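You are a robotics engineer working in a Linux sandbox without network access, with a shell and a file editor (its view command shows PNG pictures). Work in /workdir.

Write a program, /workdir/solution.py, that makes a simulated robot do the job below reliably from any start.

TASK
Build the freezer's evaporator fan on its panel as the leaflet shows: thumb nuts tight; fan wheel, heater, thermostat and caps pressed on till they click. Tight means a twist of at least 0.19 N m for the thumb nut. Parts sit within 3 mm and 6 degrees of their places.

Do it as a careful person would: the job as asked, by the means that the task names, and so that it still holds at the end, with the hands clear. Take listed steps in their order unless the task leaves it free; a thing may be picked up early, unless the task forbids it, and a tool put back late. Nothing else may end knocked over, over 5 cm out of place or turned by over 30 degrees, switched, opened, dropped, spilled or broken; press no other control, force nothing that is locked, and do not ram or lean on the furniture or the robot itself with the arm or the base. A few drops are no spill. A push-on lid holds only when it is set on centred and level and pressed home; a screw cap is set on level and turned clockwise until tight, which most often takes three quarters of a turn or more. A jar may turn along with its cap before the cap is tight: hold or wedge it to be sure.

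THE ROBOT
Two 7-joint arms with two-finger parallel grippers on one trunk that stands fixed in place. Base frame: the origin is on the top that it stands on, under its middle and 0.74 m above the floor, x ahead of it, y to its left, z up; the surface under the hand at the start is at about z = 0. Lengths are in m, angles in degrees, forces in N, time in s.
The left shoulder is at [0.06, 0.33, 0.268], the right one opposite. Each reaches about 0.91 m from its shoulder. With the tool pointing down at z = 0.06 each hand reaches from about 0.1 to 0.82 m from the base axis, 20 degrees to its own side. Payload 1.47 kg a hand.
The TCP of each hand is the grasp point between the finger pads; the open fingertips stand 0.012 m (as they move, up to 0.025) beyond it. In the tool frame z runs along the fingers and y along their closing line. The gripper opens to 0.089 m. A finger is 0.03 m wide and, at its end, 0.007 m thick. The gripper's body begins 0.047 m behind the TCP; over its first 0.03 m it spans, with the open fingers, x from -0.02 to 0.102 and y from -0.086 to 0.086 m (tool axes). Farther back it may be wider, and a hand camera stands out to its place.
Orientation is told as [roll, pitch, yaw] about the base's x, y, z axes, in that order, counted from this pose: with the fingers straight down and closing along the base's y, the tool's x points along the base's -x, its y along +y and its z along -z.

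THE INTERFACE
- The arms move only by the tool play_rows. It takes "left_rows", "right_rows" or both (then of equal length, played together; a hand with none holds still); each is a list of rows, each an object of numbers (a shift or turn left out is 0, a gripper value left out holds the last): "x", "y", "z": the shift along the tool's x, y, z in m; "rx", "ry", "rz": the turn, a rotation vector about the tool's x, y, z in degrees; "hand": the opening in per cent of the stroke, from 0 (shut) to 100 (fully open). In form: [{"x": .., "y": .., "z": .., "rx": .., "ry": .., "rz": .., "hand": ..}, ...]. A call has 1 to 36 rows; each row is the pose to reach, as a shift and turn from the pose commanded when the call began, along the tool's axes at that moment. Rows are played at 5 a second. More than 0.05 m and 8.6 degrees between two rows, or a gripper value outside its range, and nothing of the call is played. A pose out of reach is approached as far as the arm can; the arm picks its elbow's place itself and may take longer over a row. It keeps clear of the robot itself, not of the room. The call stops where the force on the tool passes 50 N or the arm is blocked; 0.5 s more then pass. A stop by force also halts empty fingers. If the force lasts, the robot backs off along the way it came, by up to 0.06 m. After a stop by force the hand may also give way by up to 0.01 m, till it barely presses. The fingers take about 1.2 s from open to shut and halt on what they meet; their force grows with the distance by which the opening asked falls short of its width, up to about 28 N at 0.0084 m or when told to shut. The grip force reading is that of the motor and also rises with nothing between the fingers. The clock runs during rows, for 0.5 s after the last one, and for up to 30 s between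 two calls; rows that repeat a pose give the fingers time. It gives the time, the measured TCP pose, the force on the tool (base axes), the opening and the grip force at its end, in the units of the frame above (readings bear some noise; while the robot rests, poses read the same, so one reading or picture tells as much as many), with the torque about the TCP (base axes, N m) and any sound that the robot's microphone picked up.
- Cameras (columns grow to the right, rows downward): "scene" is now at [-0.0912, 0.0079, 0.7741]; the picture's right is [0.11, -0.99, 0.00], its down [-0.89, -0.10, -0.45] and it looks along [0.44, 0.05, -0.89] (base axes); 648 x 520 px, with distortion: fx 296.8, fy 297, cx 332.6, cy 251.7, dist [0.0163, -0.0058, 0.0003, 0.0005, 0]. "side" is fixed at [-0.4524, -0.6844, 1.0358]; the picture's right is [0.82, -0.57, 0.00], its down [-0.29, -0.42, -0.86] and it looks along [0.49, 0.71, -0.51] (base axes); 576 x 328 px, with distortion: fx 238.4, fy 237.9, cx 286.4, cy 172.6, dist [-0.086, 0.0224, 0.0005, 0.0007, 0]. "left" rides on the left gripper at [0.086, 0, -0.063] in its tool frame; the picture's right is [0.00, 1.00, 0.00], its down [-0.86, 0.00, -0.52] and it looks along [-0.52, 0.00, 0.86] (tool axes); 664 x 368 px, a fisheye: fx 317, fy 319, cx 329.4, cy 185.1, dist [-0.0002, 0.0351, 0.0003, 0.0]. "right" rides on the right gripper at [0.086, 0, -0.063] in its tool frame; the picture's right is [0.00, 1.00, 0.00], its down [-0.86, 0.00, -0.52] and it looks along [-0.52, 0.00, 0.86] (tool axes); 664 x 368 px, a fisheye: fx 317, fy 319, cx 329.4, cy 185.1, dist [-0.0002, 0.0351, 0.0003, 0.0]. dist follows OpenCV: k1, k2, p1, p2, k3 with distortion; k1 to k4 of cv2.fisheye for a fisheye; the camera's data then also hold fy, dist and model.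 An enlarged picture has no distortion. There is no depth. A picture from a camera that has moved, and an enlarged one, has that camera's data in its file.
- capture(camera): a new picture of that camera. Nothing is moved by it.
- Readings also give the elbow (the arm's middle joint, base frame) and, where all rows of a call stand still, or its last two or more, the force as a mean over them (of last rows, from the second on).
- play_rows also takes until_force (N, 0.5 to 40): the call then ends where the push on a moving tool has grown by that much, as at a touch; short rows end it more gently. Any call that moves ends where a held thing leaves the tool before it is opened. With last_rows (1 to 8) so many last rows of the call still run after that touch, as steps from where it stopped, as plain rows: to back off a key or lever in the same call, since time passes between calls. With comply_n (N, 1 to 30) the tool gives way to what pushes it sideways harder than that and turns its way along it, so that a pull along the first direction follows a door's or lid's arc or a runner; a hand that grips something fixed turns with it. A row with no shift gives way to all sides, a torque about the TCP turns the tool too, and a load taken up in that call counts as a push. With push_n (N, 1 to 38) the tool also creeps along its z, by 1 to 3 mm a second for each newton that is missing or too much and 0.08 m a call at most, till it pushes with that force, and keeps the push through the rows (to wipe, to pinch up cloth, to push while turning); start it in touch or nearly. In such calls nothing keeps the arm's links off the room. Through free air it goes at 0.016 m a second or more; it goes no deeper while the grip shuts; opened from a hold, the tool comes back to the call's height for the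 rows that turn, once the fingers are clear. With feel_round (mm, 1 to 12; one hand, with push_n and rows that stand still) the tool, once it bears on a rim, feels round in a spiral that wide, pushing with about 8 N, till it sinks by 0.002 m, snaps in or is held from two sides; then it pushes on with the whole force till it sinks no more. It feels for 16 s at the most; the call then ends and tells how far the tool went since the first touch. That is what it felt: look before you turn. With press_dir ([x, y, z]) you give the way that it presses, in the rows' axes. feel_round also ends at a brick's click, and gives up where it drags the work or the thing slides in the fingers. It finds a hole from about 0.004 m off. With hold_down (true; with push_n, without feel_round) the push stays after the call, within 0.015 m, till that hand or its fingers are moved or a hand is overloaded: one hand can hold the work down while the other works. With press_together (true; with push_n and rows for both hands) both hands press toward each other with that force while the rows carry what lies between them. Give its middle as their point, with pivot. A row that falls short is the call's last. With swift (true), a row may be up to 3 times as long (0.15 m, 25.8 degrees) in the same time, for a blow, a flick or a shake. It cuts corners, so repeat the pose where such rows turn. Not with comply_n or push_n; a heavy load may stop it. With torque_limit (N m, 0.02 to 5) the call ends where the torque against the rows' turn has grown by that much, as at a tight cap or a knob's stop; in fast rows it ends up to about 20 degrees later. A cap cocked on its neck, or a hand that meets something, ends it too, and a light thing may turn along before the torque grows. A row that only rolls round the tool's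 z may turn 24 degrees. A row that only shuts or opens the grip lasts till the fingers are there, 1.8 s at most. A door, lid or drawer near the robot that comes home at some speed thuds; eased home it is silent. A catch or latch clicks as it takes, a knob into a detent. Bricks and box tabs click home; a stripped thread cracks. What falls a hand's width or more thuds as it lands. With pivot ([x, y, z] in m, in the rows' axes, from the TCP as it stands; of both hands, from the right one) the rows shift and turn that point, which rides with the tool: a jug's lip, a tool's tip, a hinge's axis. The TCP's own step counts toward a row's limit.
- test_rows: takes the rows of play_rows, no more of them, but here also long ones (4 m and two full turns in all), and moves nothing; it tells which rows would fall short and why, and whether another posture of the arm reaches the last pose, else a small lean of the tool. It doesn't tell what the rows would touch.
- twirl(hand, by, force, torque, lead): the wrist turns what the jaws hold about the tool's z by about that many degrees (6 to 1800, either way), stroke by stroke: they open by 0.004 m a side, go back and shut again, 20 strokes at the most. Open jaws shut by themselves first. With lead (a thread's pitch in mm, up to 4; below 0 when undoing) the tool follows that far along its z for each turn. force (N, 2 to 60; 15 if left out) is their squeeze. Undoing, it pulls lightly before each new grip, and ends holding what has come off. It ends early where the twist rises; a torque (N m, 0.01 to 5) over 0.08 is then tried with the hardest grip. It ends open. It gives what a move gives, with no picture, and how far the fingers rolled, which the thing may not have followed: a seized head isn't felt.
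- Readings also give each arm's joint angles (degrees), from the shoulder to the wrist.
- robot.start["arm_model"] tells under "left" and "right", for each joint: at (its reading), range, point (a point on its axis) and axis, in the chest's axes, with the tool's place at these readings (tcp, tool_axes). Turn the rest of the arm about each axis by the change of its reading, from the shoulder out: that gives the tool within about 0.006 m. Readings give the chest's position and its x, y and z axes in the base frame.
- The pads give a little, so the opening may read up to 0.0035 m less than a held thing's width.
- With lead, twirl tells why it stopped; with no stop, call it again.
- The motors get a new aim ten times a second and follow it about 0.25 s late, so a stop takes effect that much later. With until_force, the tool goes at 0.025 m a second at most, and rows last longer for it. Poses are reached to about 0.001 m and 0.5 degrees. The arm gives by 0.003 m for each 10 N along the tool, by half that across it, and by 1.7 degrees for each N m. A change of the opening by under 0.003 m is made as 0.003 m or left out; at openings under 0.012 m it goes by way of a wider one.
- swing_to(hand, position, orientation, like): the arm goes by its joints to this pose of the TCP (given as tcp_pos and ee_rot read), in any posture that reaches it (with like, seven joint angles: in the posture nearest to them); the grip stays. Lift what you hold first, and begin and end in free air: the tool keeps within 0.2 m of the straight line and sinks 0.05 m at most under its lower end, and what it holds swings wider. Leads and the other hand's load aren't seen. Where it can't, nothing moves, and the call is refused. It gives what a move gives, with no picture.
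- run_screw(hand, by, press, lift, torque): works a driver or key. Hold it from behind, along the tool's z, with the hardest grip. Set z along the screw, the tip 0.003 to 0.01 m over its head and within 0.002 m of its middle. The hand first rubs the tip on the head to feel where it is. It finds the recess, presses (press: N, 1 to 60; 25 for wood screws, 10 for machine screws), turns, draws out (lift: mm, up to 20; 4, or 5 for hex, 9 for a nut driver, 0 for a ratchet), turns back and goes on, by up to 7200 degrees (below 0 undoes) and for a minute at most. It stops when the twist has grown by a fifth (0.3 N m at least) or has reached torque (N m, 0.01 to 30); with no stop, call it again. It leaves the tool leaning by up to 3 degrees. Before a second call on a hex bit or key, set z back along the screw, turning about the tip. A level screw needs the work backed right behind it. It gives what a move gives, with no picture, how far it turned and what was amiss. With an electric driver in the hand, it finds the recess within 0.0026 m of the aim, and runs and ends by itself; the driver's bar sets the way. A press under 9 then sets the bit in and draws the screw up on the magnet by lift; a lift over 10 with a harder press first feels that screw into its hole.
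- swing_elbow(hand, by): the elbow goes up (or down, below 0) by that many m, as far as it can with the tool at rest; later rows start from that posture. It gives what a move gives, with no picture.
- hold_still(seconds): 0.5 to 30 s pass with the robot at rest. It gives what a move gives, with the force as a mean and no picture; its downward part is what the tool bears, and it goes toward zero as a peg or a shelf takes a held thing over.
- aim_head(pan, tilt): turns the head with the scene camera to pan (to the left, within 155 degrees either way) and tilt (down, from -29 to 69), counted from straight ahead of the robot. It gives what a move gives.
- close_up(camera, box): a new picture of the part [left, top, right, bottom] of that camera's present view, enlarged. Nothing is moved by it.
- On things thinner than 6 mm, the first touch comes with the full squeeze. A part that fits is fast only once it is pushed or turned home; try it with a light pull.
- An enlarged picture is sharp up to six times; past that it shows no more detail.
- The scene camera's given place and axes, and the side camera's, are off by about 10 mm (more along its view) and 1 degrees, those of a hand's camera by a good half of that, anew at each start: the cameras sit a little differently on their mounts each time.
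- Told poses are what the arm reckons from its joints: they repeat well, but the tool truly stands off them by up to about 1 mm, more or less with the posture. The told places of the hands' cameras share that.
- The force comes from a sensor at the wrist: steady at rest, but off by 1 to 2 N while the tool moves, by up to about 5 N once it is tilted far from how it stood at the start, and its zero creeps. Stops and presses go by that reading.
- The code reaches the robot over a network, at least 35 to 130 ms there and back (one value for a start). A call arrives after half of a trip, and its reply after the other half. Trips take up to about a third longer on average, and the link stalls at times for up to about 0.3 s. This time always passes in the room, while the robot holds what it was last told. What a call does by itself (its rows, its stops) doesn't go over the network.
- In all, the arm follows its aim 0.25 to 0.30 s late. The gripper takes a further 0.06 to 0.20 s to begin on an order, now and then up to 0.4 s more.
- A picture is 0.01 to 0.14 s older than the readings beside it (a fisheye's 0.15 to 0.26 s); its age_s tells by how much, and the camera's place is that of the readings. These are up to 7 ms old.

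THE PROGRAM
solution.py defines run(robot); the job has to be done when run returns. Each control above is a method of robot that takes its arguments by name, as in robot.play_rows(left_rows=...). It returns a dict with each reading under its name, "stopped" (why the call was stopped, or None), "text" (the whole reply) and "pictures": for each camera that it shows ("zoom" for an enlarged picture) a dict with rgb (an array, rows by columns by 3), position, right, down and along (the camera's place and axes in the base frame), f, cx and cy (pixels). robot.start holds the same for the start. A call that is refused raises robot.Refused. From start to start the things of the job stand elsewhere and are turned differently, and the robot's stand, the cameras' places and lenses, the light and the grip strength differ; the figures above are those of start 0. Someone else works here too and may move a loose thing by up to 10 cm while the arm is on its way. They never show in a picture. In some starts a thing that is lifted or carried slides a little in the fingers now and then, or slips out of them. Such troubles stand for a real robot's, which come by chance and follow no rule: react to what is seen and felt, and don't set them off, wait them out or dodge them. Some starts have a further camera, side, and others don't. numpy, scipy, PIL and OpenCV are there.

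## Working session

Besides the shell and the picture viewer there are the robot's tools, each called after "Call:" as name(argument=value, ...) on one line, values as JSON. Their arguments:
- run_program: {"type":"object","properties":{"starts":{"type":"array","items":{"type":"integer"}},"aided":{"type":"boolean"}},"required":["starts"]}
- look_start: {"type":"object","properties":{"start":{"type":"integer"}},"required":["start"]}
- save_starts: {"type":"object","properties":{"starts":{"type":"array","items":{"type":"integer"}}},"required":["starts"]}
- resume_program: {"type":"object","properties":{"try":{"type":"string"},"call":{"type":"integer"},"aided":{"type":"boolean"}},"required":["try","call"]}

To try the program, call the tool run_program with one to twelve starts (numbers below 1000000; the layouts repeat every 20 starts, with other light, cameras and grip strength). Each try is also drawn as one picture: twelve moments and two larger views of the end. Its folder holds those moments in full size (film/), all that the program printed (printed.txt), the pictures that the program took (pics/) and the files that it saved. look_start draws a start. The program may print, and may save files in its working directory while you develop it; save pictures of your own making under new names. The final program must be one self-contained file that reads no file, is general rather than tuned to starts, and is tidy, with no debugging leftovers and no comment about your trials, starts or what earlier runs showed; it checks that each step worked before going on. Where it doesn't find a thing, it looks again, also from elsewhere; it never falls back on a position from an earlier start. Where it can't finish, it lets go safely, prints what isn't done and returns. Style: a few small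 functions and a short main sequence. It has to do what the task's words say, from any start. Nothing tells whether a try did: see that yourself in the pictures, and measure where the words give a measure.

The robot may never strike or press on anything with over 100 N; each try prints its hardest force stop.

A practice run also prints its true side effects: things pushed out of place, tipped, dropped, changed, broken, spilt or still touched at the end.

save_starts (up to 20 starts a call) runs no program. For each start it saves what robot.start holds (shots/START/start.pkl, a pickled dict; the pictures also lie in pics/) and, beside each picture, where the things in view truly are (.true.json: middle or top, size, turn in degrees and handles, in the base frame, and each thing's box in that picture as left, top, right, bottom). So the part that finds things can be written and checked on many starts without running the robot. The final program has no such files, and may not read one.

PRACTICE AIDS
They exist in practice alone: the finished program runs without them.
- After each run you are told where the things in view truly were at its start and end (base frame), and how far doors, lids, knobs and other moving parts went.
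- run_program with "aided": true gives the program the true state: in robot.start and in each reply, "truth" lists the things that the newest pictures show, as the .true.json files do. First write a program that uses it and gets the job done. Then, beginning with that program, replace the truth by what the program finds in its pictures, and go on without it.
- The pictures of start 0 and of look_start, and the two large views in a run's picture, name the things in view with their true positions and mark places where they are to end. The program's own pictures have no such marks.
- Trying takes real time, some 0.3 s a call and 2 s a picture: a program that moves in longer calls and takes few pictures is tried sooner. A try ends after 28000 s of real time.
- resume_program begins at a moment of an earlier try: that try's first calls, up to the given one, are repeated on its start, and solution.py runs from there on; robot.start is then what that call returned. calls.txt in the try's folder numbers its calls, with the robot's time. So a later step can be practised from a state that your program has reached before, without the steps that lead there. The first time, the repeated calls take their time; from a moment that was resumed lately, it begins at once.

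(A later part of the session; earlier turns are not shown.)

```bash
cd /workdir; cat src/c_parts.py src/d_hand.py
```

```text
# ---------------------------------------------------------------- the panel and its parts

# The panel's frame lies under the fan's axis; its x points to the heater, its y to the motor's coil.
PILLARS = [(x, y) for x in (-64, 64) for y in (-64, 64)]
STUDS = [(-46, 0), (46, 0)]
SIDES = (-1, 1)
PLATE = (-89, 199, -94.3, 94.3, 1.4, 11.4)


def panel_shape(with_outline):
    def strip(x, y0, y1, z0, z1):
        return [((x, y0, z0), (x, y0, z1)), ((x, y0, z1), (x, y1, z1)), ((x, y1, z1), (x, y1, z0))]

    guides = [line for s in SIDES for line in strip(30.9 * s, 31, 44.9, 12, 39.5)]
    clips = [line for a in SIDES for b in SIDES for line in strip(127 + 10.3 * a, 61.1 * b, 70.9 * b, 13.4, 31.9)]
    return Shape(
        cylinders=[(*p, 7.37, 12, 116, 5.93) for p in PILLARS] + [(*p, 3, 116, 142.8) for p in PILLARS]
        + [(*p, 3, 12, 86.9) for p in STUDS] + [(0, 0, 16, 12, 17.1), (171, 30, 14.5, 12, 19.8)],
        boxes=[(-26, 26, 30.1, 45.9, 12, 25.2), (119.2, 134.8, 76.2, 79.9, 12, 28.6),
               (119.2, 134.8, -79.9, -76.2, 12, 28.6)],
        circles=[(0, 0, 12.55, 17.1), (171, 30, 10.3, 19.8)] + [(*p, 1.65, 145) for p in PILLARS]
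        + [(*p, 1.95, 88.3) for p in STUDS],
        lines=guides + clips + Shape(boxes=[PLATE] * with_outline).lines,
        bulk=[(*PLATE[:5], 9), (25.5, 30.5, 31.5, 44.5, 11, 36), (-30.5, -25.5, 31.5, 44.5, 11, 36),
              (118, 136, 61.5, 71, 11, 25), (118, 136, -71, -61.5, 11, 25)])


def tube(radius, height, bore):
    return Shape([(0, 0, radius, 0, height)], circles=[(0, 0, bore, 0), (0, 0, bore, height)])


def nut_shape():
    corners = [(12.93 * np.cos(a), 12.93 * np.sin(a)) for a in np.radians(range(0, 361, 30))]
    lines = [((*a, z), (*b, z)) for a, b in zip(corners, corners[1:]) for z in (4, 14)]
    return Shape([(0, 0, 6.9, 0, 3.9)], circles=[(0, 0, 3.3, 0), (0, 0, 3.3, 14)], lines=lines, bulk=[(0, 0, 12.6, 4, 14)])


def wheel_shape():
    outline = [(11.8, -25.7, 3), (35, -35.6, 3), (44, -35.9, 3)] + [(50, 32.8 * k, 10 + 7 * k) for k in np.linspace(-1, 1, 7)]
    outline += [(44, 35.9, 17), (35, 35.6, 17), (11.8, 25.7, 17)]
    blades = [[moved(upright(yaw=a + blade), (r, 0, z)) for r, a, z in outline] for blade in range(0, 360, 90)]
    return Shape([(0, 0, 11.8, 16, 29)], lines=[line for b in blades for line in zip(b, b[1:])], bulk=[(0, 0, 49, 0, 2.5)])


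PANEL, PANEL_DETAILS = panel_shape(True), panel_shape(False)


@dataclass(eq=False)
class Part:
    name: str
    shape: Shape
    colour: str
    patch: tuple          # radius and height of a circle on its top that has this colour
    size: float           # the radius that takes it all in
    width: float          # between the fingers
    tips: float           # the height to which the fingertips go
    period: int = 0       # the turn after which it looks the same; 0 if round
    turns: tuple = tuple(range(0, 360, 15))   # the turns against it with which the tool can hold it
    shifts: tuple = (0, -5, 5, -10, 10)   # how far off the fingers' middle it may be held, the best first
    lean: float = 0       # how the tool leans to take it
    rest: float = 0       # how high its origin is over the surface that it waits on
    rubber: bool = False
    large: bool = False


SPACER = Part("spacer", tube(7, 56, 3.5), "white", (5.3, 56), 7, 14, 32)
BUSH = Part("bush", tube(12, 14, 4.85), "black", (8.5, 14), 12, 24, 6, rubber=True)
NUT = Part("thumb nut", nut_shape(), "gold", (8, 14), 13, 25.5, 3, 30)
GROMMET = Part("grommet", tube(8, 12, 3.5), "red", (5.8, 12), 8, 16, 2, rubber=True)
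CAP = Part("cap", Shape([(0, 0, 7.5, 0, 16), (0, 0, 7.4, 16, 19, 4.5)]), "white", (2.5, 19), 7.5, 15, 3)
THERMOSTAT = Part("thermostat", Shape([(0, 0, 9.95, 0, 7.5), (0, 0, 11.4, 7.5, 19.5)]), "orange", (6, 20), 11.5, 23, 9.5)
WHEEL = Part("fan wheel", wheel_shape(), "white", (6, 30), 50, 23.6, 19, 90, large=True)
GUARD = Part("guard", Shape([(0, 0, 15.1, 0, 16)] + [(*p, 8, 0, 4) for p in PILLARS], circles=[(*p, 3.7, 4) for p in PILLARS],
                            hoops=[(r, 4.5, 1.25) for r in (29.4, 43.4, 57.4)]), "black", (8, 16), 99, 30, 7, 90, large=True)
STRAP = Part("strap", Shape(boxes=[(-57.85, 57.85, -11.9, 11.9, -0.4, 9)], circles=[(0, 0, 4.4, 9)] + [(*p, 3.65, 9) for p in STUDS]),
             "blue", (8, 9), 59, 24, 2, 180, (0, 180), large=True)
HEATER = Part("heater", Turned(Shape([(0, 0, 6.1, -58, 58), (0, 0, 6.9, 58, 74.7), (0, 0, 6.9, -74.7, -58)]), pose(turn=(90, 0, 0))),
              "tan", (2.5, 5.5), 75, 12, -5, 180, (90, 270), rest=7, large=True)
MOTOR = Part("motor", Shape([(0, 0, 16, 33, 37, 12), (0, 0, 4.5, 37, 46), (0, 0, 2.45, 47, 89.5)],
                            [(-24, 24, -22, 24.3, 13.5, 32.8), (17, 23.9, 24.3, 45.8, 13.3, 32.7), (-23.9, -17, 24.3, 45.8, 13.3, 32.7),
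                             (15, 17, 24.5, 50, 9.2, 36.8), (-17, -15, 24.5, 50, 9.2, 36.8)],
                            bulk=[(-15, 15, 26, 47, 11, 35), (0, 0, 12, 9, 13), (0, 0, 4.5, 0, 9)]),
             "any", (8, 37), 55, 4.9, 54, 360, (0, 180), rest=3, large=True)
HOLDERS = {SPACER: Shape([(0, 0, 2.5, 0, 27)]), MOTOR: Shape([(0, 0, 19, -3, 9)], [(-15, 15, 31, 45, -3, 11)])}


def toppled(part):
    """What a small part is like on its side, with its foot toward x, and on its head."""
    length, reversible = part.patch[1], part in (SPACER, BUSH, GROMMET)
    on_side = replace(part, shape=Turned(part.shape, pose((length / 2, 0, part.width / 2), (0, -90, 0))),
                      patch=(3, part.width), size=max(length, part.width) / 2, tips=1.2, shifts=(4,), lean=-20,
                      period=180 if reversible else 360, turns=(0, 180) if reversible else (0,))
    if part is SPACER:
        on_side.shifts, on_side.lean = (0, -7, -14), -30
    on_head = replace(part, shape=Turned(part.shape, pose((0, 0, length), (0, 180, 0))), tips=2, shifts=(4,), lean=-30)
    return [] if part.large else [on_side] if reversible else [on_side, on_head]


COLOURS = {
    "any": lambda r, g, b: True,
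    "white": lambda r, g, b: min(r, g, b) > 0.72 * max(r, g, b) and g > 70,
    "black": lambda r, g, b: min(r, g, b) > 0.6 * max(r, g, b) - 8,
    "gold": lambda r, g, b: b < 0.75 * g and 0.7 * g < r < 1.5 * g,
    "red": lambda r, g, b: r > 1.4 * max(g, b),
    "orange": lambda r, g, b: r > 1.1 * g > 1.2 * b,
    "blue": lambda r, g, b: b > 1.25 * r and b > 1.1 * g,
    "tan": lambda r, g, b: r > 0.95 * b,
}

# The leaflet's steps: a part, its seat on the panel, the height at which it has to be lined up with it,
# what makes it fast, and the height of the motor's shaft if it has to get over that first.
Step = namedtuple("Step", "part seat entry hold shaft", defaults=["nothing", 0])
STEPS = [
    *[Step(SPACER, upright(*p, 12), 88.3) for p in STUDS],
    Step(BUSH, upright(0, 0, 12), 17, "ring"),
    Step(MOTOR, upright(0, 0, 17), 26),
    Step(BUSH, upright(0, 0, 54), 63, shaft=108),
    Step(STRAP, upright(0, 0, 68), 88.3, shaft=108),
    *[Step(NUT, upright(*p, 77), 88.3, "thread") for p in STUDS],
    Step(WHEEL, upright(0, 0, 93), 108, "click"),
    Step(THERMOSTAT, upright(171, 30, 13), 21, "click"),
    Step(HEATER, upright(127, 0, 27.5), 38, "click"),
    *[Step(GROMMET, upright(*p, 116), 145) for p in PILLARS],
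    Step(GUARD, upright(0, 0, 129.3), 145),
    *[Step(CAP, upright(*p, 133.1), 145, "click") for p in PILLARS],
]


# ---------------------------------------------------------------- the arms

CARRY = 245   # the TCP's height when it travels
DOWN = np.diag([-1.0, 1, -1, 1])   # the tool's axes with the fingers straight down
MOUNT = np.array([[0, -0.8562, -0.5166, 86], [1, 0, 0, 0], [0, -0.5166, 0.8562, -64], [0, 0, 0, 1]])
LINKS = [(0, 0, 0), (0, 0, 293), (52.5, 0, 0), (-77.4, 0, 342.5), (0, 0, 0), (-76, 0, 97), (0, 0, 149.8)]
WRIST_STAGES = [(0, 40), (50, 20), (100, 17), (145, 10), (160, -30)]
JOINT_RANGE = np.array([[-168, 168], [-109, 111], [-168, 168], [4, 176], [-168, 168], [-88, 171], [-168, 168]])


def finger_length(gap):
    """How far the fingertips stand beyond the TCP."""
    return np.sqrt(55 ** 2 - (gap / 2 - 9) ** 2) - 30


def gripper(gap):
    """The gripper's bulk in the tool frame."""
    g, tip = gap / 2, finger_length(gap)
    finger = [(-15, 15, g, g + thick, tip - upper, tip - lower)
              for lower, upper, thick in ((0, 10, 9), (10, 28, 15), (28, 44, 22), (44, 56, 29), (56, 100, max(41, 55 - g)))]
    other = [(x0, x1, -y1, -y0, z0, z1) for x0, x1, y0, y1, z0, z1 in finger]
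    body = [(-22, 22, -48, 48, -75, -48), (-50, 38, -45, 45, -125, -75), (38, 70, -12, 12, -100, -70), (70, 102, -14, 14, -85, -48)]
    return finger + other + body


def tool_pose(side, joints):
    T = pose((60, 330 * side, 268))
    for k, (angle, link) in enumerate(zip(joints, LINKS)):
        T = T @ pose(turn=(0, angle, 0) if k % 2 else (0, 0, -side * angle)) @ pose(link)
    return T @ upright(yaw=180)


def postures(side, T, flipped):
    """Joint angles that give the tool pose T, with the wrist on the shoulder's side of the tool or, flipped, beyond it."""
    def about_y(a):
        return pose(turn=(0, np.degrees(a), 0))[:3, :3]

    upper, fore = np.array([52.5, 0, 293]), np.array([-77.4, 0, 342.5])
    shoulder, axis = np.array([60, 330 * side, 268]), T[:3, 2]
    outward = (T[:3, 3] - shoulder) * (1, 1, 0)
    if flipped and np.linalg.norm(outward) > 300:
        return []
    outward = unit(outward - axis * (outward @ axis))
    offset = -0.866 * outward + 0.5 * side * np.cross(outward, axis) if flipped else outward
    span = T[:3, 3] - 246.8 * axis - 76 * offset - shoulder
    bend = (span @ span - upper @ upper - fore @ fore) / (2 * np.linalg.norm(upper) * np.linalg.norm(fore))
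    q4 = np.arccos(np.clip(bend, -1, 1)) + np.arctan2(upper[0], upper[2]) - np.arctan2(fore[0], fore[2])
    local = about_y(-q4) @ upper + fore
    cosine = local[2] / np.hypot(span @ axis, span @ offset)
    if max(abs(bend), abs(cosine)) >= 1:
        return []
    found, R6 = [], np.c_[-offset, np.cross(offset, axis), axis]
    for elbow in SIDES:
        a = np.arctan2(span @ offset, span @ axis) + elbow * np.arccos(cosine)
        forearm = np.cos(a) * axis + np.sin(a) * offset
        normal = (span - local[2] * forearm) / local[0]
        R4 = np.c_[normal, np.cross(forearm, normal), forearm]
        R3, M, N = R4 @ about_y(-q4), R4.T @ R6, R6.T @ T[:3, :3]
        for s in SIDES:
            q = np.degrees([np.arctan2(s * R3[1, 2], s * R3[0, 2]), s * np.arccos(np.clip(R3[2, 2], -1, 1)),
                            np.arctan2(s * R3[2, 1], -s * R3[2, 0]), q4, np.arctan2(-M[0, 1], M[1, 1]),
                            np.arctan2(-M[2, 0], M[2, 2]), np.arctan2(-N[1, 0], -N[0, 0])])
            q[::2] *= -side
            if np.all(q > JOINT_RANGE[:, 0]) and np.all(q < JOINT_RANGE[:, 1]):
                found.append(q)
    return sorted(found, key=lambda q: abs(q[2]))


class Hand:
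    """One arm with its gripper and camera."""

    def __init__(self, robot, name):
        self.robot, self.name, self.side = robot, name, 1 if name == "left" else -1
        self.reply, self.mount = robot.start, MOUNT
        self.aim, self.parked = self.pose, False   # the pose that was last commanded
        self.part = self.held = None   # what it holds, and that part's pose in the tool frame
        self.gauged, self.clicked = None, False   # the part's fit when it was gripped, and whether it has clicked since

    def call(self, control, **arguments):
        """Runs a control; returns why it was stopped, or None."""
        self.reply = getattr(self.robot, control)(**arguments)
        self.listen(self.reply)
        if self.part and self.gap < self.part.width / 2:
            self.part, self.aim = None, self.pose
            raise Setback("the part slipped out of the fingers")
        return self.reply["stopped"]

    def listen(self, reply):
        self.clicked |= "snap" in reply["text"] or "click" in reply["text"]
        return reply

    def read(self, key):
        return np.array(self.reply[f"{self.name}_{key}"])

    @property
    def pose(self):
        turn = Rotation.from_euler("xyz", self.read("ee_rot"), degrees=True)
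        return pose(1000 * self.read("tcp_pos"), turn.as_rotvec(degrees=True)) @ DOWN

    @property
    def gap(self):
        return 1000 * float(self.read("finger_gap"))

    @property
    def flipped(self):
        return abs(self.read("joint angles")[4]) > 100

    def reach(self, T):
        """How far a pose is from this arm's shoulder, seen from above."""
        return np.hypot(T[0, 3] - 60, T[1, 3] - 330 * self.side)

    def rows(self, goal, step=40.0):
        way = as_vector(inverse(self.aim) @ goal)
        n = min(35, int(max(np.linalg.norm(way[:3]) / step, np.linalg.norm(way[3:5]) / 6, abs(way[5]) / 6)) + 1)
        way[:3] /= 1000
        rows = [dict(zip(("x", "y", "z", "rx", "ry", "rz"), (way * min(k, n) / n).tolist())) for k in range(1, n + 2)]
        return {f"{self.name}_rows": rows}

    def move(self, goal, step=40.0, **options):
        stopped = self.call("play_rows", **self.rows(goal, step), **options)
        self.aim = self.pose if stopped or "push_n" in options else goal
        return stopped

    def lift(self, by, step=40.0, **options):
        return self.move(raised(self.aim, by), step, **options)

    def work(self, control, **arguments):
        """Runs a control that moves the tool by itself; returns why it was stopped, or None."""
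        stopped = self.call(control, **arguments)
        self.aim = self.pose
        return stopped

    def can_move(self, goal):
        return "short" not in self.robot.test_rows(**self.rows(goal))["text"]

    def open(self, gap):
        for _ in range(3):
            if not self.call("play_rows", **{f"{self.name}_rows": [{"hand": min(100.0, gap / 0.889)}]}):
                return
            self.aim = self.pose

    def swing_to(self, goal, joints):
        turn = Rotation.from_matrix((goal @ DOWN)[:3, :3]).as_euler("xyz", degrees=True)
        try:
            self.call("swing_to", hand=self.name, position=(goal[:3, 3] / 1000).tolist(), orientation=turn.tolist(),
                      like=[float(q) for q in joints])
        except self.robot.Refused:
            return False
        self.aim, self.parked = goal if apart(self.pose, goal) < 2 else self.pose, False
        return apart(self.pose, goal) < 5

    def change_sides(self):
        """Takes the wrist to the tool's other side, with the arm drawn in and the hand raised."""
        for roll, pitch in WRIST_STAGES[::-1 if self.flipped else 1]:
            joints = (0, -60, 0, 150, roll, pitch, 0)
            self.swing_to(tool_pose(self.side, joints), joints)

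    def swing(self, goal, flipped=False):
        """Goes to a pose through free air; tells whether it got there."""
        options = postures(self.side, goal, flipped)
        if options and flipped != self.flipped:
            self.change_sides()
        if not options or flipped != self.flipped:
            return False
        return self.swing_to(goal, options[0]) or self.can_move(goal) and not self.move(goal)

    def look(self, middle=None, size=None):
        """An enlarged picture of so many mm round a point, or of as much as one takes in."""
        time.sleep(0.2)
        camera, centre, half = self.pose @ self.mount, np.array([329.4, 185.1]), 184
        if middle is not None:
            p = moved(inverse(camera), middle)
            centre = centre + 318 * np.arctan2(np.hypot(*p[:2]), p[2]) * unit(p[:2])
            half = np.clip(318 * np.arctan(size / 2 / np.linalg.norm(p)), 50, 184)
        centre = np.clip(centre, half, np.array([664, 368]) - half)
        box = [int(v) for v in np.r_[centre - half, centre + half]]
        picture = self.listen(self.robot.close_up(camera=self.name, box=box))["pictures"]["zoom"]
        gap = max(self.gap, self.part.width) if self.part else self.gap
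        return View(picture, camera, [(Shape(bulk=gripper(gap)[:10]), self.pose)])
```

```bash
cd /workdir; cat src/e_bench.py
```

```text
# ---------------------------------------------------------------- finding things

TRAY, RIM = 4, 14   # the heights of the trays' floors and rims
ABOVE = np.array([0, 0, 500.0])
TILES = np.array([(x, y) for x in range(100, 600, 90) for y in range(-630, 700, 90)])
LOOKOUTS = [(330, 330, 90), (330, -230, 270), (330, 460, 90), (330, -110, 270), (330, 200, 90), (330, -360, 270),
            (420, 330, 180), (420, -260, 180), (300, 420, 270), (300, -330, 90), (330, 60, 90), (330, 60, 270)]


@dataclass(eq=False)
class Thing:
    part: Part
    pose: np.ndarray
    urgent: bool = False   # it sits askew on its seat


class Bench:
    """What is known of the work."""

    def __init__(self):
        self.panel, self.done = None, []   # the panel's pose and the steps that are done
        self.loose, self.taken = [], []   # things that wait, and things as they lay before they were taken
        self.failed = []   # things as they were thought to lie when a go with them failed
        self.upset = set()   # the names of the parts that may have fallen
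        self.trays = {}   # for each side: half the tray's length and width, and its pose
        self.bumps = []   # openings and tool poses at which the fingers were blocked

    def mounted(self):
        return [(step.part.shape, self.panel @ step.seat) for step in self.done]

    def solids(self, but=None):
        loose = [(thing.part.shape, thing.pose) for thing in self.loose if thing is not but]
        return [(PANEL, self.panel)] + self.mounted() + loose

    def known(self, part):
        return [thing for thing in self.loose if thing.part.name == part.name]

    def holders(self):
        return [(HOLDERS[thing.part], thing.pose) for thing in self.taken if thing.part in HOLDERS]

    def failures(self, thing):
        return sum(other.part.name == thing.part.name and apart(other.pose, thing.pose) < thing.part.size for other in self.failed)

    def in_tray(self, T):
        return any((np.abs(inverse(tray) @ T)[:2, 3] < (a, b)).all() for a, b, tray in self.trays.values())

    def may_lean(self, part):
        """Whether such a part may have come to rest on something else."""
        return part.size > 20 and part.name in self.upset

    def missing(self):
        """The kinds of parts of which fewer are known than are still needed."""
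        needed = [step.part for step in STEPS[len(self.done):]]
        return [part for part in dict.fromkeys(needed) if len(self.known(part)) < needed.count(part)]


def level(T):
    return upright(*T[:2, 3], 0, yaw_of(T))


def fit_panel(view, bench, start, rough, others=(), least=80):
    """The panel's pose in a picture, or None if it isn't near start."""
    def others_at(T):
        return [(step.part.shape, T @ step.seat) for step in bench.done] + list(others)

    if rough:
        start = fit([view], PANEL, level(start), (8, 8, rough, 0.5, 0.5, 3), 6, others_at(start)).pose
    found = fit([view], PANEL_DETAILS, start, (1.5, 1.5, 1, 0.25, 0.25, 0.5), 1.5, others_at(start), raised(start, 80))
    return found.pose if found.share > 0.45 and found.count > least else None


def search_panel(view, bench, middle, radius, others=()):
    mounted = [(step.part.shape, step.seat) for step in bench.done]
    for _, start in search(view, PANEL, np.eye(4), middle, radius, range(0, 360, 3), 4, mounted):
        found = fit_panel(view, bench, start, 4, others)
        if found is not None:
            return found


def hover(hand, x, y, z=CARRY, prefer=180):
    """Brings the hand over a place, with its camera turned about the way that is preferred."""
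    yaws = sorted(range(0, 360, 15), key=lambda yaw: abs(wrapped(yaw - prefer)))
    return any(hand.swing(upright(x, y, z, yaw) @ DOWN) for yaw in yaws)


def find_panel(hand, bench):
    for x, y, yaw in ((310, 70, 90), (310, 70, 270), (310, 170, 180), (310, -30, 180), (400, 70, 90), (240, 70, 270)):
        if hover(hand, x, y, 320, yaw):
            found = search_panel(hand.look(), bench, (x, y), 220)
            if found is not None:
                bench.panel = found
                return
    raise Trouble("the panel was not found")


def solve_mount(seen, panel):
    """The camera's mount and the panel's pose that best explain pairs of a tool pose and the panel's pose to the camera."""
    def solution(v):
        return pose(v[:3], v[3:6]) @ MOUNT, level(panel) @ pose((*v[6:8], 0), v[8:])

    def errors(v):
        mount, place = solution(v)
        wrong = [as_vector(inverse(place @ upright(z=80)) @ tool @ mount @ T @ upright(z=80)) for tool, T in seen]
        return np.r_[(np.array(wrong) / (0.2, 0.2, 0.3, 0.08, 0.08, 0.08)).ravel(), v[:6] / (5, 5, 5, 0.6, 0.6, 0.6)]

    return solution(least_squares(errors, np.zeros(11), loss="soft_l1").x)


def calibrate(hand, bench):
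    """Finds how the camera sits on the hand, from pictures of the panel while the wrist turns."""
    x, y = bench.panel[:2, 3]
    outward, shots = np.degrees(np.arctan2(y - 330 * hand.side, x - 60)), []
    for turn in (45, 135, 225, 315):
        goal = upright(x, y, CARRY, outward + turn) @ DOWN
        hand.move(goal) if shots else hand.swing(goal)
        shots.append((hand.pose, hand.look()))
    for _ in range(4):
        seen = []
        for tool, view in shots:
            view.camera = tool @ hand.mount
            found = fit_panel(view, bench, bench.panel, 4)
            found = search_panel(view, bench, (x, y), 130) if found is None else found
            if found is not None:
                seen.append((tool, inverse(view.camera) @ found))
        if len(seen) < 2:
            raise Trouble("the panel could not be measured")
        hand.mount, bench.panel = solve_mount(seen, bench.panel)


def has_colour(view, part, T):
    radius, height = part.patch
    a = np.arange(12) * np.pi / 6
    colour = view.colour(moved(T, np.c_[radius * np.cos(a), radius * np.sin(a), 0 * a + height]))
    glares = colour.max() > 240 and part.colour in ("gold", "orange")
    return COLOURS[part.colour](*colour) or glares and colour[2] < 0.93 * colour[0]


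def share_in_sight(view, part, T, others):
    """How much of a part's outline the picture would show."""
    eye = moved(inverse(T), view.camera[:3, 3])
    points = part.shape.edges(eye, 3)[0]
    return view.shows(moved(T, points[~part.shape.hides(points, eye, -0.2)]), others).mean()


def fit_part(views, part, starts, slack, reach, others, frame=None, give=0.01):
    """The best fit of a part from any of these starts; slack leaves out the turn about its axis."""
    if part is NUT:
        starts = [start @ upright(yaw=turn) for start in starts for turn in (0, 10, 20)]
    turn = 170 / part.size if part.period else 0.01
    return max((fit(views, part.shape, start, (*slack, turn), reach, others, frame, give) for start in starts), key=merit)


def fit_loose(view, bench, thing, least=0.55):
    """The fit of a loose thing near its pose, or None if the picture doesn't show it there."""
    part, others = thing.part, bench.solids(but=thing)
    found = fit_part([view], part, [thing.pose], (3, 3, 1.5, 0.1, 0.1), 3, others)
    for reach in (3, 5, 2) if bench.may_lean(part) else ():
        freer = fit_part([view], part, [found.pose], (6, 6, 8, 8, 8), reach, others)
        found = freer if freer.share > found.share + 0.02 else found
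    if found.share > least and found.count > 15 and has_colour(view, part, found.pose):
        return found


def overlaps(part, T, solids):
    points = part.shape.edges(ABOVE, 4)[0]
    points = moved(T, np.vstack([points] + [points * (0.5, 0.5, 0) + (0, 0, z) for z in (2, 4, 8)]))
    return any(shape.distances(moved(inverse(place), points)).min() < -1.2 for shape, place in solids)


def find_trays(view, bench):
    """Notes where a teal tray is, if the picture shows more of it than is known."""
    r, g, b = cv2.GaussianBlur(view.rgb, (0, 0), 1.2).transpose(2, 0, 1)
    teal = (np.minimum(g, b) > 1.35 * r + 3) & (b < 1.35 * g) & (g < 1.35 * b)
    teal = cv2.morphologyEx(teal.astype(np.uint8), cv2.MORPH_OPEN, np.ones((5, 5), np.uint8))
    for outline in cv2.findContours(teal, cv2.RETR_EXTERNAL, cv2.CHAIN_APPROX_SIMPLE)[0]:
        (x, y), (length, width), yaw = cv2.minAreaRect(view.on_level(outline[:, 0], RIM)[:, :2].astype(np.float32))
        a, b, _ = bench.trays.get(y > 0, (80, 80, None))
        if 4.2 * a * b < length * width and max(length, width) < 340:
            bench.trays[y > 0] = (length / 2, width / 2, upright(x, y, 0, yaw))


def guesses(view, bench, part, tiles):
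    """Rough poses in which a picture may show a part round these places."""
    def best(stances, middles, radius):
        found = [guess for T in stances for middle in middles for guess in search(view, part.shape, T, middle, radius, yaws, cell)]
        return [T for score, T in sorted(found, key=lambda guess: -guess[0])[:12] if score > 0.3]

    cell, standing = 3 if part.large else 1.5, upright(z=TRAY + part.rest)
    yaws = np.arange(0, part.period or 1, 110 * cell / part.size)
    poses = best([standing], tiles, 46)
    if poses and part is MOTOR and bench.may_lean(part):
        leans = [(tilt * np.cos(a), tilt * np.sin(a), 0) for tilt in (12, 24, 36) for a in np.radians(np.arange(0, 360, 720 / tilt))]
        poses += best([standing @ pose(turn=lean) for lean in leans], [poses[0][:2, 3]], 40)
    return poses


def sightings(view, bench, part, tiles):
    """Where a picture shows a part round these places: pairs of a score and a thing."""
    for start in guesses(view, bench, part, tiles):
        if part.name in bench.upset and overlaps(part, start, [(PANEL, bench.panel)]):
            sight = start[:3, 3] - view.camera[:3, 3]
            start = pose(sight * (PLATE[5] - TRAY) / sight[2]) @ start
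        thing = Thing(part, start)
        doubt = 0.04 * bench.failures(thing) + bool(part.lean) * (0.03 if bench.in_tray(start) else 0.18)
        found = not overlaps(part, start, bench.solids()) and fit_loose(view, bench, thing, 0.62 + doubt)
        if found and share_in_sight(view, part, found.pose, bench.solids()) > 0.6:
            yield found.share - doubt, Thing(part, found.pose)


def survey(hand, bench):
    """Brings the list of loose parts up to date with what the hand's camera sees."""
    view, middle = hand.look(), hand.pose[:2, 3]
    find_trays(view, bench)
    for thing in list(bench.loose):
        near = np.hypot(*(thing.pose[:2, 3] - middle)) < 150
        if near and share_in_sight(view, thing.part, thing.pose, bench.solids(but=thing)) > 0.6:
            found = fit_loose(view, bench, thing)
            if found:
                thing.pose = found.pose
            else:
                bench.loose.remove(thing)
    pixels = view.project(np.c_[TILES, np.zeros(len(TILES))])[0] / view.rgb.shape[1::-1]
    tiles = TILES[(np.abs(pixels - 0.5) < 0.6).all(1) & (np.hypot(*(TILES - middle).T) < 230)]
    for part in sorted(bench.missing(), key=lambda part: -part.size):
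        stances = [part] + toppled(part) * (part.name in bench.upset)
        seen = [pair for stance in stances for pair in sightings(view, bench, stance, tiles)]
        for _, thing in sorted(seen, key=lambda pair: -pair[0]):
            if part in bench.missing() and not overlaps(thing.part, thing.pose, bench.solids()):
                bench.loose.append(thing)
```

```bash
cd /workdir; cat src/f_work.py src/g_main.py
```

```text
# ---------------------------------------------------------------- choosing a way to hold

ROBOT = Shape(bulk=[(60, 330, 62, 0, 350), (60, -330, 62, 0, 350), (0, 0, 55, 0, 80), (0, 0, 84, 80, 108), (0, 0, 35, 108, 800)])
LEAFLET = Shape(bulk=[(0, 200, -230, 230, -50, 450)])
OPENING, RELEASE = 9, 6   # how much wider than a part the jaws stand to take it, and to let it go


def obstacles(bench, but=None):
    """What a hand must keep off. The leaflet leans back somewhere behind the panel."""
    corners = moved(bench.panel, [(x, y, 0) for x in PLATE[:2] for y in PLATE[2:4]])
    leaflet = pose((max(500, corners[:, 0].max() + 15), corners[:, 1].mean(), 0), (0, 15, 0))
    rims = [(Shape(bulk=[(-a, a, -b, 7 - b, 0, RIM), (-a, a, b - 7, b, 0, RIM), (-a, 7 - a, -b, b, 0, RIM), (a - 7, a, -b, b, 0, RIM)]), T)
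            for a, b, T in bench.trays.values()]
    bumps = [(Shape(bulk=gripper(gap)[0:10:5]), raised(T, -10)) for gap, T in bench.bumps]
    return bench.solids(but) + bench.holders() + rims + bumps + [(ROBOT, np.eye(4)), (LEAFLET, leaflet)]


def crowding(T, gap, solids):
    """A cost that grows as the gripper's underside, or the back of the wrist, comes close to things."""
    underside = [(x, y, z1) for x0, x1, y0, y1, _, z1 in gripper(gap)
                 for x in np.linspace(x0, x1, int(x1 - x0) // 4 + 2) for y in np.linspace(y0, y1, int(y1 - y0) // 4 + 2)]
    wrist = [(-52 * np.cos(a), 52 * np.sin(a), z) for a in np.radians(range(-90, 91, 15)) for z in range(-90, -330, -12)]
    points = moved(T, underside + wrist * int(tilt_of(T) < 140))
    distances = np.concatenate([shape.distances(moved(inverse(place), points)) for shape, place in solids])
    return 100 * np.exp(-np.maximum(distances, -6) / 2).sum()


def overhead(T):
    return raised(T, CARRY - T[2, 3])


def arrive(hand, goals, gap, solids, dislike=lambda T: 0):
    """Brings the hand over the best of these poses, in a posture in which it can go down to it; returns which."""
    options = []
    for k, goal in enumerate(goals):
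        cost = crowding(goal, gap, solids) + dislike(goal) + 2 * (180 - tilt_of(goal))
        for flipped in (False, True):
            joints = [postures(hand.side, T, flipped) for T in (goal, overhead(goal))]
            if all(joints):
                roll, spin = joints[0][0][[4, 6]]
                strain = 12 * (spin / 170) ** 4 + 15 * abs(np.sin(np.radians(roll))) + 20 * (flipped != hand.flipped)
                options.append((cost + strain, k, flipped))
    for _, k, flipped in sorted(options)[:30]:
        if hand.swing(overhead(goals[k]), flipped) and hand.can_move(goals[k]):
            return k
    raise Setback("the arm can't get there")


def grips(part, leans=None):
    """Poses of the tool that hold a part, in the part's frame."""
    return [upright(z=part.tips + 15 * abs(np.sin(np.radians(lean))), yaw=turn) @ pose((shift, 0, 0), (0, lean, 0))
            @ upright(z=finger_length(part.width)) @ DOWN
            for turn in part.turns for lean in leans or [part.lean] for shift in part.shifts]


def awkwardness(bench, thing, way):
    """How hard it is to get the fingers round a thing, taken as the part way."""
    solids = obstacles(bench, thing)
    return min(crowding(thing.pose @ grip, way.width + OPENING, solids) for grip in grips(way))


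# ---------------------------------------------------------------- the part in the hand

def look_at(hand, part, T, margin, aside=0):
    middle = moved(T, (0, 0, part.patch[1] / 2)) + aside * hand.pose[:3, 1]
    return hand.look(middle, 2 * (max(part.size, part.patch[1] / 2) + margin))


def fit_held(hand, bench, margin=8, slides=((0, 0, 0),)):
    """The held part's fit, in the tool frame, begun from where these slides (x, z, turn) would have left it."""
    part, tips = hand.part, upright(z=finger_length(hand.part.width) - 5)
    views = [look_at(hand, part, hand.pose @ hand.held, margin, aside) for aside in ((-50, 50) if part.size > 80 else (0,))]
    starts = [hand.pose @ tips @ pose((x, 0, z), (0, turn, 0)) @ inverse(tips) @ hand.held for x, z, turn in slides]
    reach, give = (2, 12) if part.rubber else (1.5, 0.01)
    found = fit_part(views, part, starts, (2, 0.7, 2, 0.5, 2), reach, bench.solids(), hand.pose @ tips, give)
    return found._replace(pose=inverse(hand.pose) @ found.pose)


def gauge_held(hand, bench):
    """Measures a part that has just been gripped, which may have rolled it; tells whether it was recognised."""
    rolls = [(x, 0, 0) for x in ((0,) if hand.part.large else (0, -2.5, 2.5, -5, 5))]
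    hand.gauged = fit_held(hand, bench, 10, rolls)
    hand.held = hand.gauged.pose
    return hand.gauged.share > 0.4


def measure_held(hand, bench):
    """Measures how the part sits between the fingers, unless too much of it is hidden."""
    found = fit_held(hand, bench)
    if found.count < 0.4 * hand.gauged.count:
        return
    if found.share < 0.8 * hand.gauged.share:
        slides = [(x, z, turn) for x in range(-6, 7, 3) for z in range(-9, 10, 3) for turn in (-10, 0, 10)]
        wider = fit_held(hand, bench, 18, slides)
        found = wider if wider.share > found.share + 0.08 else found
    recognised = found.share > 0.55 * hand.gauged.share
    if recognised:
        hand.held = found.pose
    if not recognised or tilt_of(hand.held) < 155:
        hand.open(0)
        raise Setback("the part has shifted too far in the fingers")


def approach(hand, bench, thing):
    """Brings the open fingers just over a loose thing and measures it; returns the grip."""
    part, gap = thing.part, thing.part.width + OPENING
    options = grips(part, (0, -12) if hand.reach(thing.pose) < 150 and part is not NUT and not part.lean else None)
    off_centre = lambda T: 50 * (moved(inverse(T) @ thing.pose, (0, 0, part.tips))[0] / part.shifts[-1]) ** 2
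    grip = options[arrive(hand, [thing.pose @ option for option in options], gap, obstacles(bench, thing), off_centre)]
    planned = crowding(thing.pose @ grip, gap, obstacles(bench, thing))
    survey(hand, bench)
    if thing not in bench.loose or crowding(thing.pose @ grip, gap, obstacles(bench, thing)) > 2 * planned + 20:
        raise Setback("things no longer lie as they did")
    hand.open(gap)
    hand.move(raised(thing.pose @ grip, 40), **({"until_force": 8} if planned > 100 else {}))
    found = fit_loose(look_at(hand, part, thing.pose, 15), bench, thing)
    bench.loose.remove(thing)
    if not found:
        raise Setback("the part is not where it was")
    thing.pose = found.pose
    return grip


def take(hand, bench, thing):
    """Picks a loose thing up. Rubber is held lightly, so that its hole stays open."""
    part, grip = thing.part, approach(hand, bench, thing)
    if hand.move(thing.pose @ grip, 5, until_force=6) and apart(hand.pose, thing.pose @ grip) > 3 * bool(part.lean):
        bench.bumps.append((part.width + OPENING, hand.pose))
        raise Setback("the fingers did not get to the part")
    hand.open(part.width - 2.5 if part.rubber else 0)
    hand.part, hand.held, hand.clicked = part, inverse(hand.pose) @ thing.pose, False
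    bench.taken.append(thing)
    if abs(hand.gap - part.width) > 4 or not gauge_held(hand, bench):
        let_go(hand)
        raise Setback("the fingers missed the part")
    if "force" in (hand.lift(20, 4, until_force=9) or ""):
        let_go(hand)
        raise Setback("the part is held fast")
    withdraw(hand)


def withdraw(hand):
    for _ in range(3):
        if hand.aim[2, 3] < CARRY - 5:
            hand.move(overhead(hand.aim))


def let_go(hand):
    gap, hand.part = hand.part.width + RELEASE, None
    hand.open(gap)
    hand.lift(25, 10)


def free_spot(hand, bench):
    """A roomy place in the tray on this hand's side."""
    def worth(spot):
        room = min(a - abs(spot[0]), b - abs(spot[1]), np.hypot(*(outlines[:, :2] - spot).T).min())
        return min(room, 45) - 0.05 * abs(hand.reach(tray @ upright(*spot)) - 330)

    a, b, tray = bench.trays.get(hand.side > 0, (100, 100, level(bench.taken[-1].pose)))
    outlines = np.vstack([moved(inverse(tray) @ T, shape.edges(ABOVE, 5)[0]) for shape, T in bench.solids() + bench.holders()])
    return tray @ upright(*max(((x, y) for x in np.linspace(-a, a, 31) for y in np.linspace(-b, b, 31)), key=worth), TRAY)


def put_down(hand, bench, lean=0):
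    """Sets the held part down, feeling for the floor: a large one where it came from, a small one where there is room."""
    part, goals = hand.part, []
    place = next(thing.pose for thing in bench.taken if thing.part.name == part.name)
    if not part.large or hand.reach(place) > 600:
        place = free_spot(hand, bench)
    for turn in range(0, 360, part.period if part.large else 15):
        tool = upright(yaw=yaw_of(place @ upright(yaw=turn) @ inverse(hand.held) @ DOWN)) @ pose(turn=(0, lean, 0)) @ DOWN
        goals.append(pose(place[:3, 3] - (tool @ hand.held)[:3, 3]) @ tool)
    goal = goals[arrive(hand, goals, part.width + RELEASE, obstacles(bench))]
    hand.move(raised(goal, 45))
    hand.move(raised(goal, -6), 2, until_force=4)
    let_go(hand)
    withdraw(hand)
    hover(hand, *place[:2, 3])
    survey(hand, bench)


def stand_up(hand, bench, thing, part):
    """Gives a toppled part a quarter turn. If it lies where that can't be done, it is only moved to where it can."""
    lying = thing.part
    if lying.lean and awkwardness(bench, thing, lying) + 40 * bench.failures(thing) > 70:
        across = replace(lying, lean=0, tips=2, turns=part.turns, shifts=np.array(part.shifts) * max(1, lying.size / 10))
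        by_ends = replace(lying, lean=0, tips=2, turns=(90, 270), shifts=part.shifts, width=part.patch[1])
        ways = [across] if len(lying.turns) > 2 else [replace(across, turns=(0, 180)), by_ends]
        thing.part = min(ways, key=lambda way: awkwardness(bench, thing, way))
    take(hand, bench, thing)
    put_down(hand, bench, 60 if thing.part.lean else 0)


# ---------------------------------------------------------------- putting it on

NUDGES = [(0, 0), (0, 0)] + [(r * np.cos(a), r * np.sin(a)) for r in (0.9, 1.7) for a in np.radians((0, 180, 60, 240, 120, 300))]


def measure_panel(hand, bench, rough=0):
    view, held = hand.look(), [(hand.part.shape, hand.pose @ hand.held)] if hand.part else []
    found = fit_panel(view, bench, bench.panel, rough, held, 25)
    if found is None:
        found = search_panel(view, bench, bench.panel[:2, 3], 130, held)
    if found is None:
        raise Setback("the panel is not where it was")
    bench.panel = found


def height(hand, bench):
    """The held part's height in the panel's frame."""
    return (inverse(bench.panel) @ hand.pose @ hand.held)[2, 3]


def over_seat(hand, bench, seat, z):
    """The tool's pose that has the held part at this height over a seat."""
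    return bench.panel @ raised(seat, z - seat[2, 3]) @ inverse(hand.held)


def hidden_share(part, T, eye, solids):
    """How much of a part's outline can't be seen from eye."""
    points = part.shape.edges(moved(inverse(T), eye), part.size / 6)[0]
    points = moved(T, points[~part.shape.hides(points, moved(inverse(T), eye), -0.2)])
    return np.any([shape.hides(moved(inverse(place), points), moved(inverse(place), eye), 1.5) for shape, place in solids], axis=0).mean()


def arrive_over_seat(hand, bench, step):
    """Brings the hand over a seat, turned so that it has room and sight; returns the seat, turned as the part would be."""
    def blindness(goal):
        T = raised(goal, max(step.entry, step.shaft) - step.seat[2, 3] + 2)
        facing_away = 1 + unit(moved(bench.panel, (20, 0, 0)) - goal[:3, 3]) @ goal[:3, 0]
        return 4 * facing_away + 80 * hidden_share(step.part, T @ hand.held, (T @ hand.mount)[:3, 3], solids)

    solids = obstacles(bench)
    seats = [step.seat @ upright(yaw=turn) for turn in range(0, 360, step.part.period or 10)]
    goals = [over_seat(hand, bench, seat, seat[2, 3]) for seat in seats]
    return seats[arrive(hand, goals, step.part.width + RELEASE, solids, blindness)]


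def line_up(hand, bench, step, seat):
    """Brings the held part just over its seat."""
    top = max(step.entry, step.shaft)
    for rough, z, pace, guard in ((1.5, top + 28, 40, {}), (0, top + 5, 8, {"until_force": 6})):
        measure_held(hand, bench)
        measure_panel(hand, bench, rough)
        if hand.move(over_seat(hand, bench, seat, z), pace, **guard):
            raise Setback("something is in the way")
    if step.shaft:
        hand.move(over_seat(hand, bench, seat, step.entry + 4), 3, until_force=5)
    if step.hold == "ring":
        hand.open(0)


def push_home(hand):
    """Pushes harder and harder till the part clicks."""
    for force in (12, 20, 28, 36):
        if not hand.clicked:
            hand.lift(-6 - 0.4 * force, 0.8, until_force=force)
    return hand.clicked


def wriggle(hand, bench, low):
    """Turns a nut to and fro under a light push till it has sunk over the stud's tip."""
    for turn in (-25, 25, -25, 25):
        if height(hand, bench) > low:
            hand.move(hand.pose @ hand.held @ upright(yaw=turn) @ inverse(hand.held), push_n=8)
    return height(hand, bench) < low


def slide_on(hand, bench, step, seat):
    """Lowers the held part onto its seat, trying round about it where the part is blocked."""
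    low = seat[2, 3]
    for nudge in NUDGES:
        measure_held(hand, bench)
        measure_panel(hand, bench)
        aim = upright(*nudge) @ seat
        for z, pace in ((step.entry + 1.5, 1), (max(step.entry - 4, low - 1), 0.8), (low + 3, 2.5), (low - 1.5, 0.8)):
            if z < height(hand, bench) and hand.move(over_seat(hand, bench, aim, z), pace, until_force=6):
                break
        if step.hold == "click" and push_home(hand):
            return
        if step.hold == "thread" and wriggle(hand, bench, low + 7):
            return
        if step.part.rubber and step.hold != "ring":
            measure_held(hand, bench)
        if step.hold in ("nothing", "ring") and height(hand, bench) < low + 2:
            return
        hand.move(over_seat(hand, bench, aim, step.entry + 4), 4)
    raise Setback("the part does not go on")


def put_on(hand, bench, step):
    """Puts the held part on and lets it go; returns its seat."""
    seat = arrive_over_seat(hand, bench, step)
    line_up(hand, bench, step, seat)
    slide_on(hand, bench, step, seat)
    let_go(hand)
    return seat


# ---------------------------------------------------------------- seeing that it sits right

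def measure_seated(hand, bench, step, seat):
    """The part's pose against its seat, or None if it isn't seen there."""
    measure_panel(hand, bench)
    T, part = bench.panel @ seat, step.part
    view = look_at(hand, part, raised(T, 3), 14)
    found = fit_part([view], part, [raised(T, z) for z in (0, 3, 6)], (1, 1, 2, 2, 2), 1.5, bench.solids())
    if found.share < 0.7:
        leans = [(0, 0), (12, 0), (-12, 0), (0, 12), (0, -12)][:1 if part.large else 5]
        starts = [raised(T, z) @ pose(turn=(*lean, 0)) for z in np.arange(0, step.entry - seat[2, 3] + 4, 3) for lean in leans]
        wider = fit_part([view], part, starts, (2, 2, 2, 4, 4), 2.5, bench.solids())
        found = wider if wider.share > found.share + 0.08 else found
    if found.share > 0.5 and found.count > 70:
        return inverse(T) @ found.pose


def sits_right(off, leeway=1.0):
    return off is not None and np.hypot(*off[:2, 3]) < 4 and off[2, 3] < 2.2 * leeway and tilt_of(off) < 4 * leeway


def fingertips_at(hand, bench, seat, z, gap):
    """The tool's pose, turned as it is now, with the fingertips this far over a seat."""
    turn = yaw_of(inverse(bench.panel @ seat) @ hand.pose @ DOWN)
    return bench.panel @ seat @ upright(z=z + finger_length(gap), yaw=turn) @ DOWN


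def tighten(hand, bench, step, seat):
    """Runs a nut down its stud till it has stood the twist twice in a row; returns its pose against its seat."""
    tight = 0
    for _ in range(12):
        off = measure_seated(hand, bench, step, seat)
        if off is None or np.hypot(*off[:2, 3]) > 4 or tight >= 2 and sits_right(off):
            return off
        hand.move(fingertips_at(hand, bench, seat, off[2, 3] + NUT.tips, NUT.width), 3, until_force=6)
        stopped = hand.work("twirl", hand=hand.name, by=720, force=15, torque=0.28, lead=1.5)
        tight = tight + 1 if "torque" in (stopped or "") else 0
    raise Trouble("a thumb nut does not get tight")


def press_down(hand, bench, step, seat, off):
    """Presses a part home with the fingertips."""
    top = step.part.patch[1]
    hand.open(8)
    hand.move(fingertips_at(hand, bench, seat, top + 6 + (6 if off is None else off[2, 3]), 8), 4, until_force=6)
    hand.move(fingertips_at(hand, bench, seat, top - 5, 8), 1.5, until_force=14)
    if step.hold == "click":
        push_home(hand)
    hand.move(fingertips_at(hand, bench, seat, top + 18, 8), 6)
    hand.open(step.part.width + RELEASE)


def finish(hand, bench, step, seat):
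    """Sees that a part which was let go is fast and sits right."""
    off = (tighten if step.hold == "thread" else measure_seated)(hand, bench, step, seat)
    if step.part.rubber and not sits_right(off, 0.6) or step.hold == "click" and off is not None and not hand.clicked:
        press_down(hand, bench, step, seat, off)
        off = measure_seated(hand, bench, step, seat)
    if off is None:
        raise Setback("the part is not on its seat")
    if not sits_right(off) or step.hold == "click" and not hand.clicked:
        bench.loose.append(Thing(step.part, bench.panel @ seat @ off, urgent=True))
        raise Setback("the part sits askew")
    withdraw(hand)
    bench.done.append(step)


def visit(hand, bench, step):
    """Brings the empty hand where it would be after it had put a part on; returns the seat."""
    hand.held = inverse(grips(step.part)[0])
    hand.open(step.part.width + OPENING)
    seat = arrive_over_seat(hand, bench, step)
    measure_panel(hand, bench, 1.5)
    hand.move(over_seat(hand, bench, seat, max(step.entry, step.shaft) + 25))
    hand.move(over_seat(hand, bench, seat, seat[2, 3] + 25), 5, until_force=5)
    return seat


# ---------------------------------------------------------------- the job

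def park(hand):
    if not hand.parked:
        withdraw(hand)
        hand.parked = hover(hand, 240, 520 * hand.side, 300)


def call_up(hands, hand):
    """Gets the other arm out of this one's way."""
    park(next(other for other in hands if other is not hand))
    return hand


def get_ready(hands, bench):
    left, right = hands
    find_panel(call_up(hands, right), bench)
    for hand in (right, left):
        calibrate(call_up(hands, hand), bench)
        x, y, yaw = next(place for place in LOOKOUTS if place[1] * hand.side > 0)
        hover(hand, x, y, CARRY, yaw)
        survey(hand, bench)


def locate(hands, bench, part):
    """The loose part of this kind that is easiest to get at; looks round till one is known."""
    def rank(thing):
        return not thing.urgent, 30 * bench.failures(thing) + awkwardness(bench, thing, replace(thing.part, shifts=(0,)))

    for _ in range(2):
        for x, y, yaw in sorted(LOOKOUTS, key=lambda place: hands[place[1] < 100].parked):
            if not bench.known(part) and hover(call_up(hands, hands[y < 100]), x, y, CARRY, yaw):
                survey(hands[y < 100], bench)
        if bench.known(part):
            return min(bench.known(part), key=rank)
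        bench.upset.add(part.name)
    raise Trouble(f"no {part.name} was found")


def clear(hand, bench):
    """Gets the hand up and empty."""
    for _ in range(3):
        try:
            withdraw(hand)
            return hand.part and put_down(hand, bench)
        except Setback:
            pass


def attempt(hand, bench, step, thing):
    """One go at a step: with a loose thing or, without one, at a part that may be on its seat already."""
    try:
        if not thing:
            finish(hand, bench, step, visit(hand, bench, step))
        elif thing.part is step.part:
            take(hand, bench, thing)
            finish(hand, bench, step, put_on(hand, bench, step))
        else:
            stand_up(hand, bench, thing, step.part)
    except Setback as setback:
        print(f"{step.part.name}: {setback}")
        bench.upset.add(step.part.name)
        bench.failed += [replace(thing)] if thing else []
        clear(hand, bench)
        if step.part in bench.missing():
            survey(hand, bench)


def do_step(hands, bench, step):
    done, taken = len(bench.done), len(bench.taken)
    for go in range(1, 13):
        thing, seat = locate(hands, bench, step.part), bench.panel @ step.seat
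        nearer, farther = sorted(hands, key=lambda hand: max(hand.reach(thing.pose), hand.reach(seat) * (thing.part is step.part)))
        hand = call_up(hands, nearer if go % 4 else farther)
        attempt(hand, bench, step, thing)
        if hand.part:
            break
        if len(bench.done) == done and len(bench.taken) > taken and step.part in bench.missing():
            attempt(call_up(hands, min(hands, key=lambda hand: hand.reach(seat))), bench, step, None)
        if len(bench.done) > done:
            return
    raise Trouble(f"the {step.part.name} could not be put on")


def run(robot):
    hands, bench = [Hand(robot, "left"), Hand(robot, "right")], Bench()
    try:
        get_ready(hands, bench)
        for step in STEPS:
            do_step(hands, bench, step)
        print("The fan is built.")
    except (Trouble, robot.Refused) as trouble:
        print(f"Stopped: {trouble}. Not put on:", ", ".join(step.part.name for step in STEPS[len(bench.done):]))
    for hand in hands:
        clear(hand, bench)
        park(hand)
```

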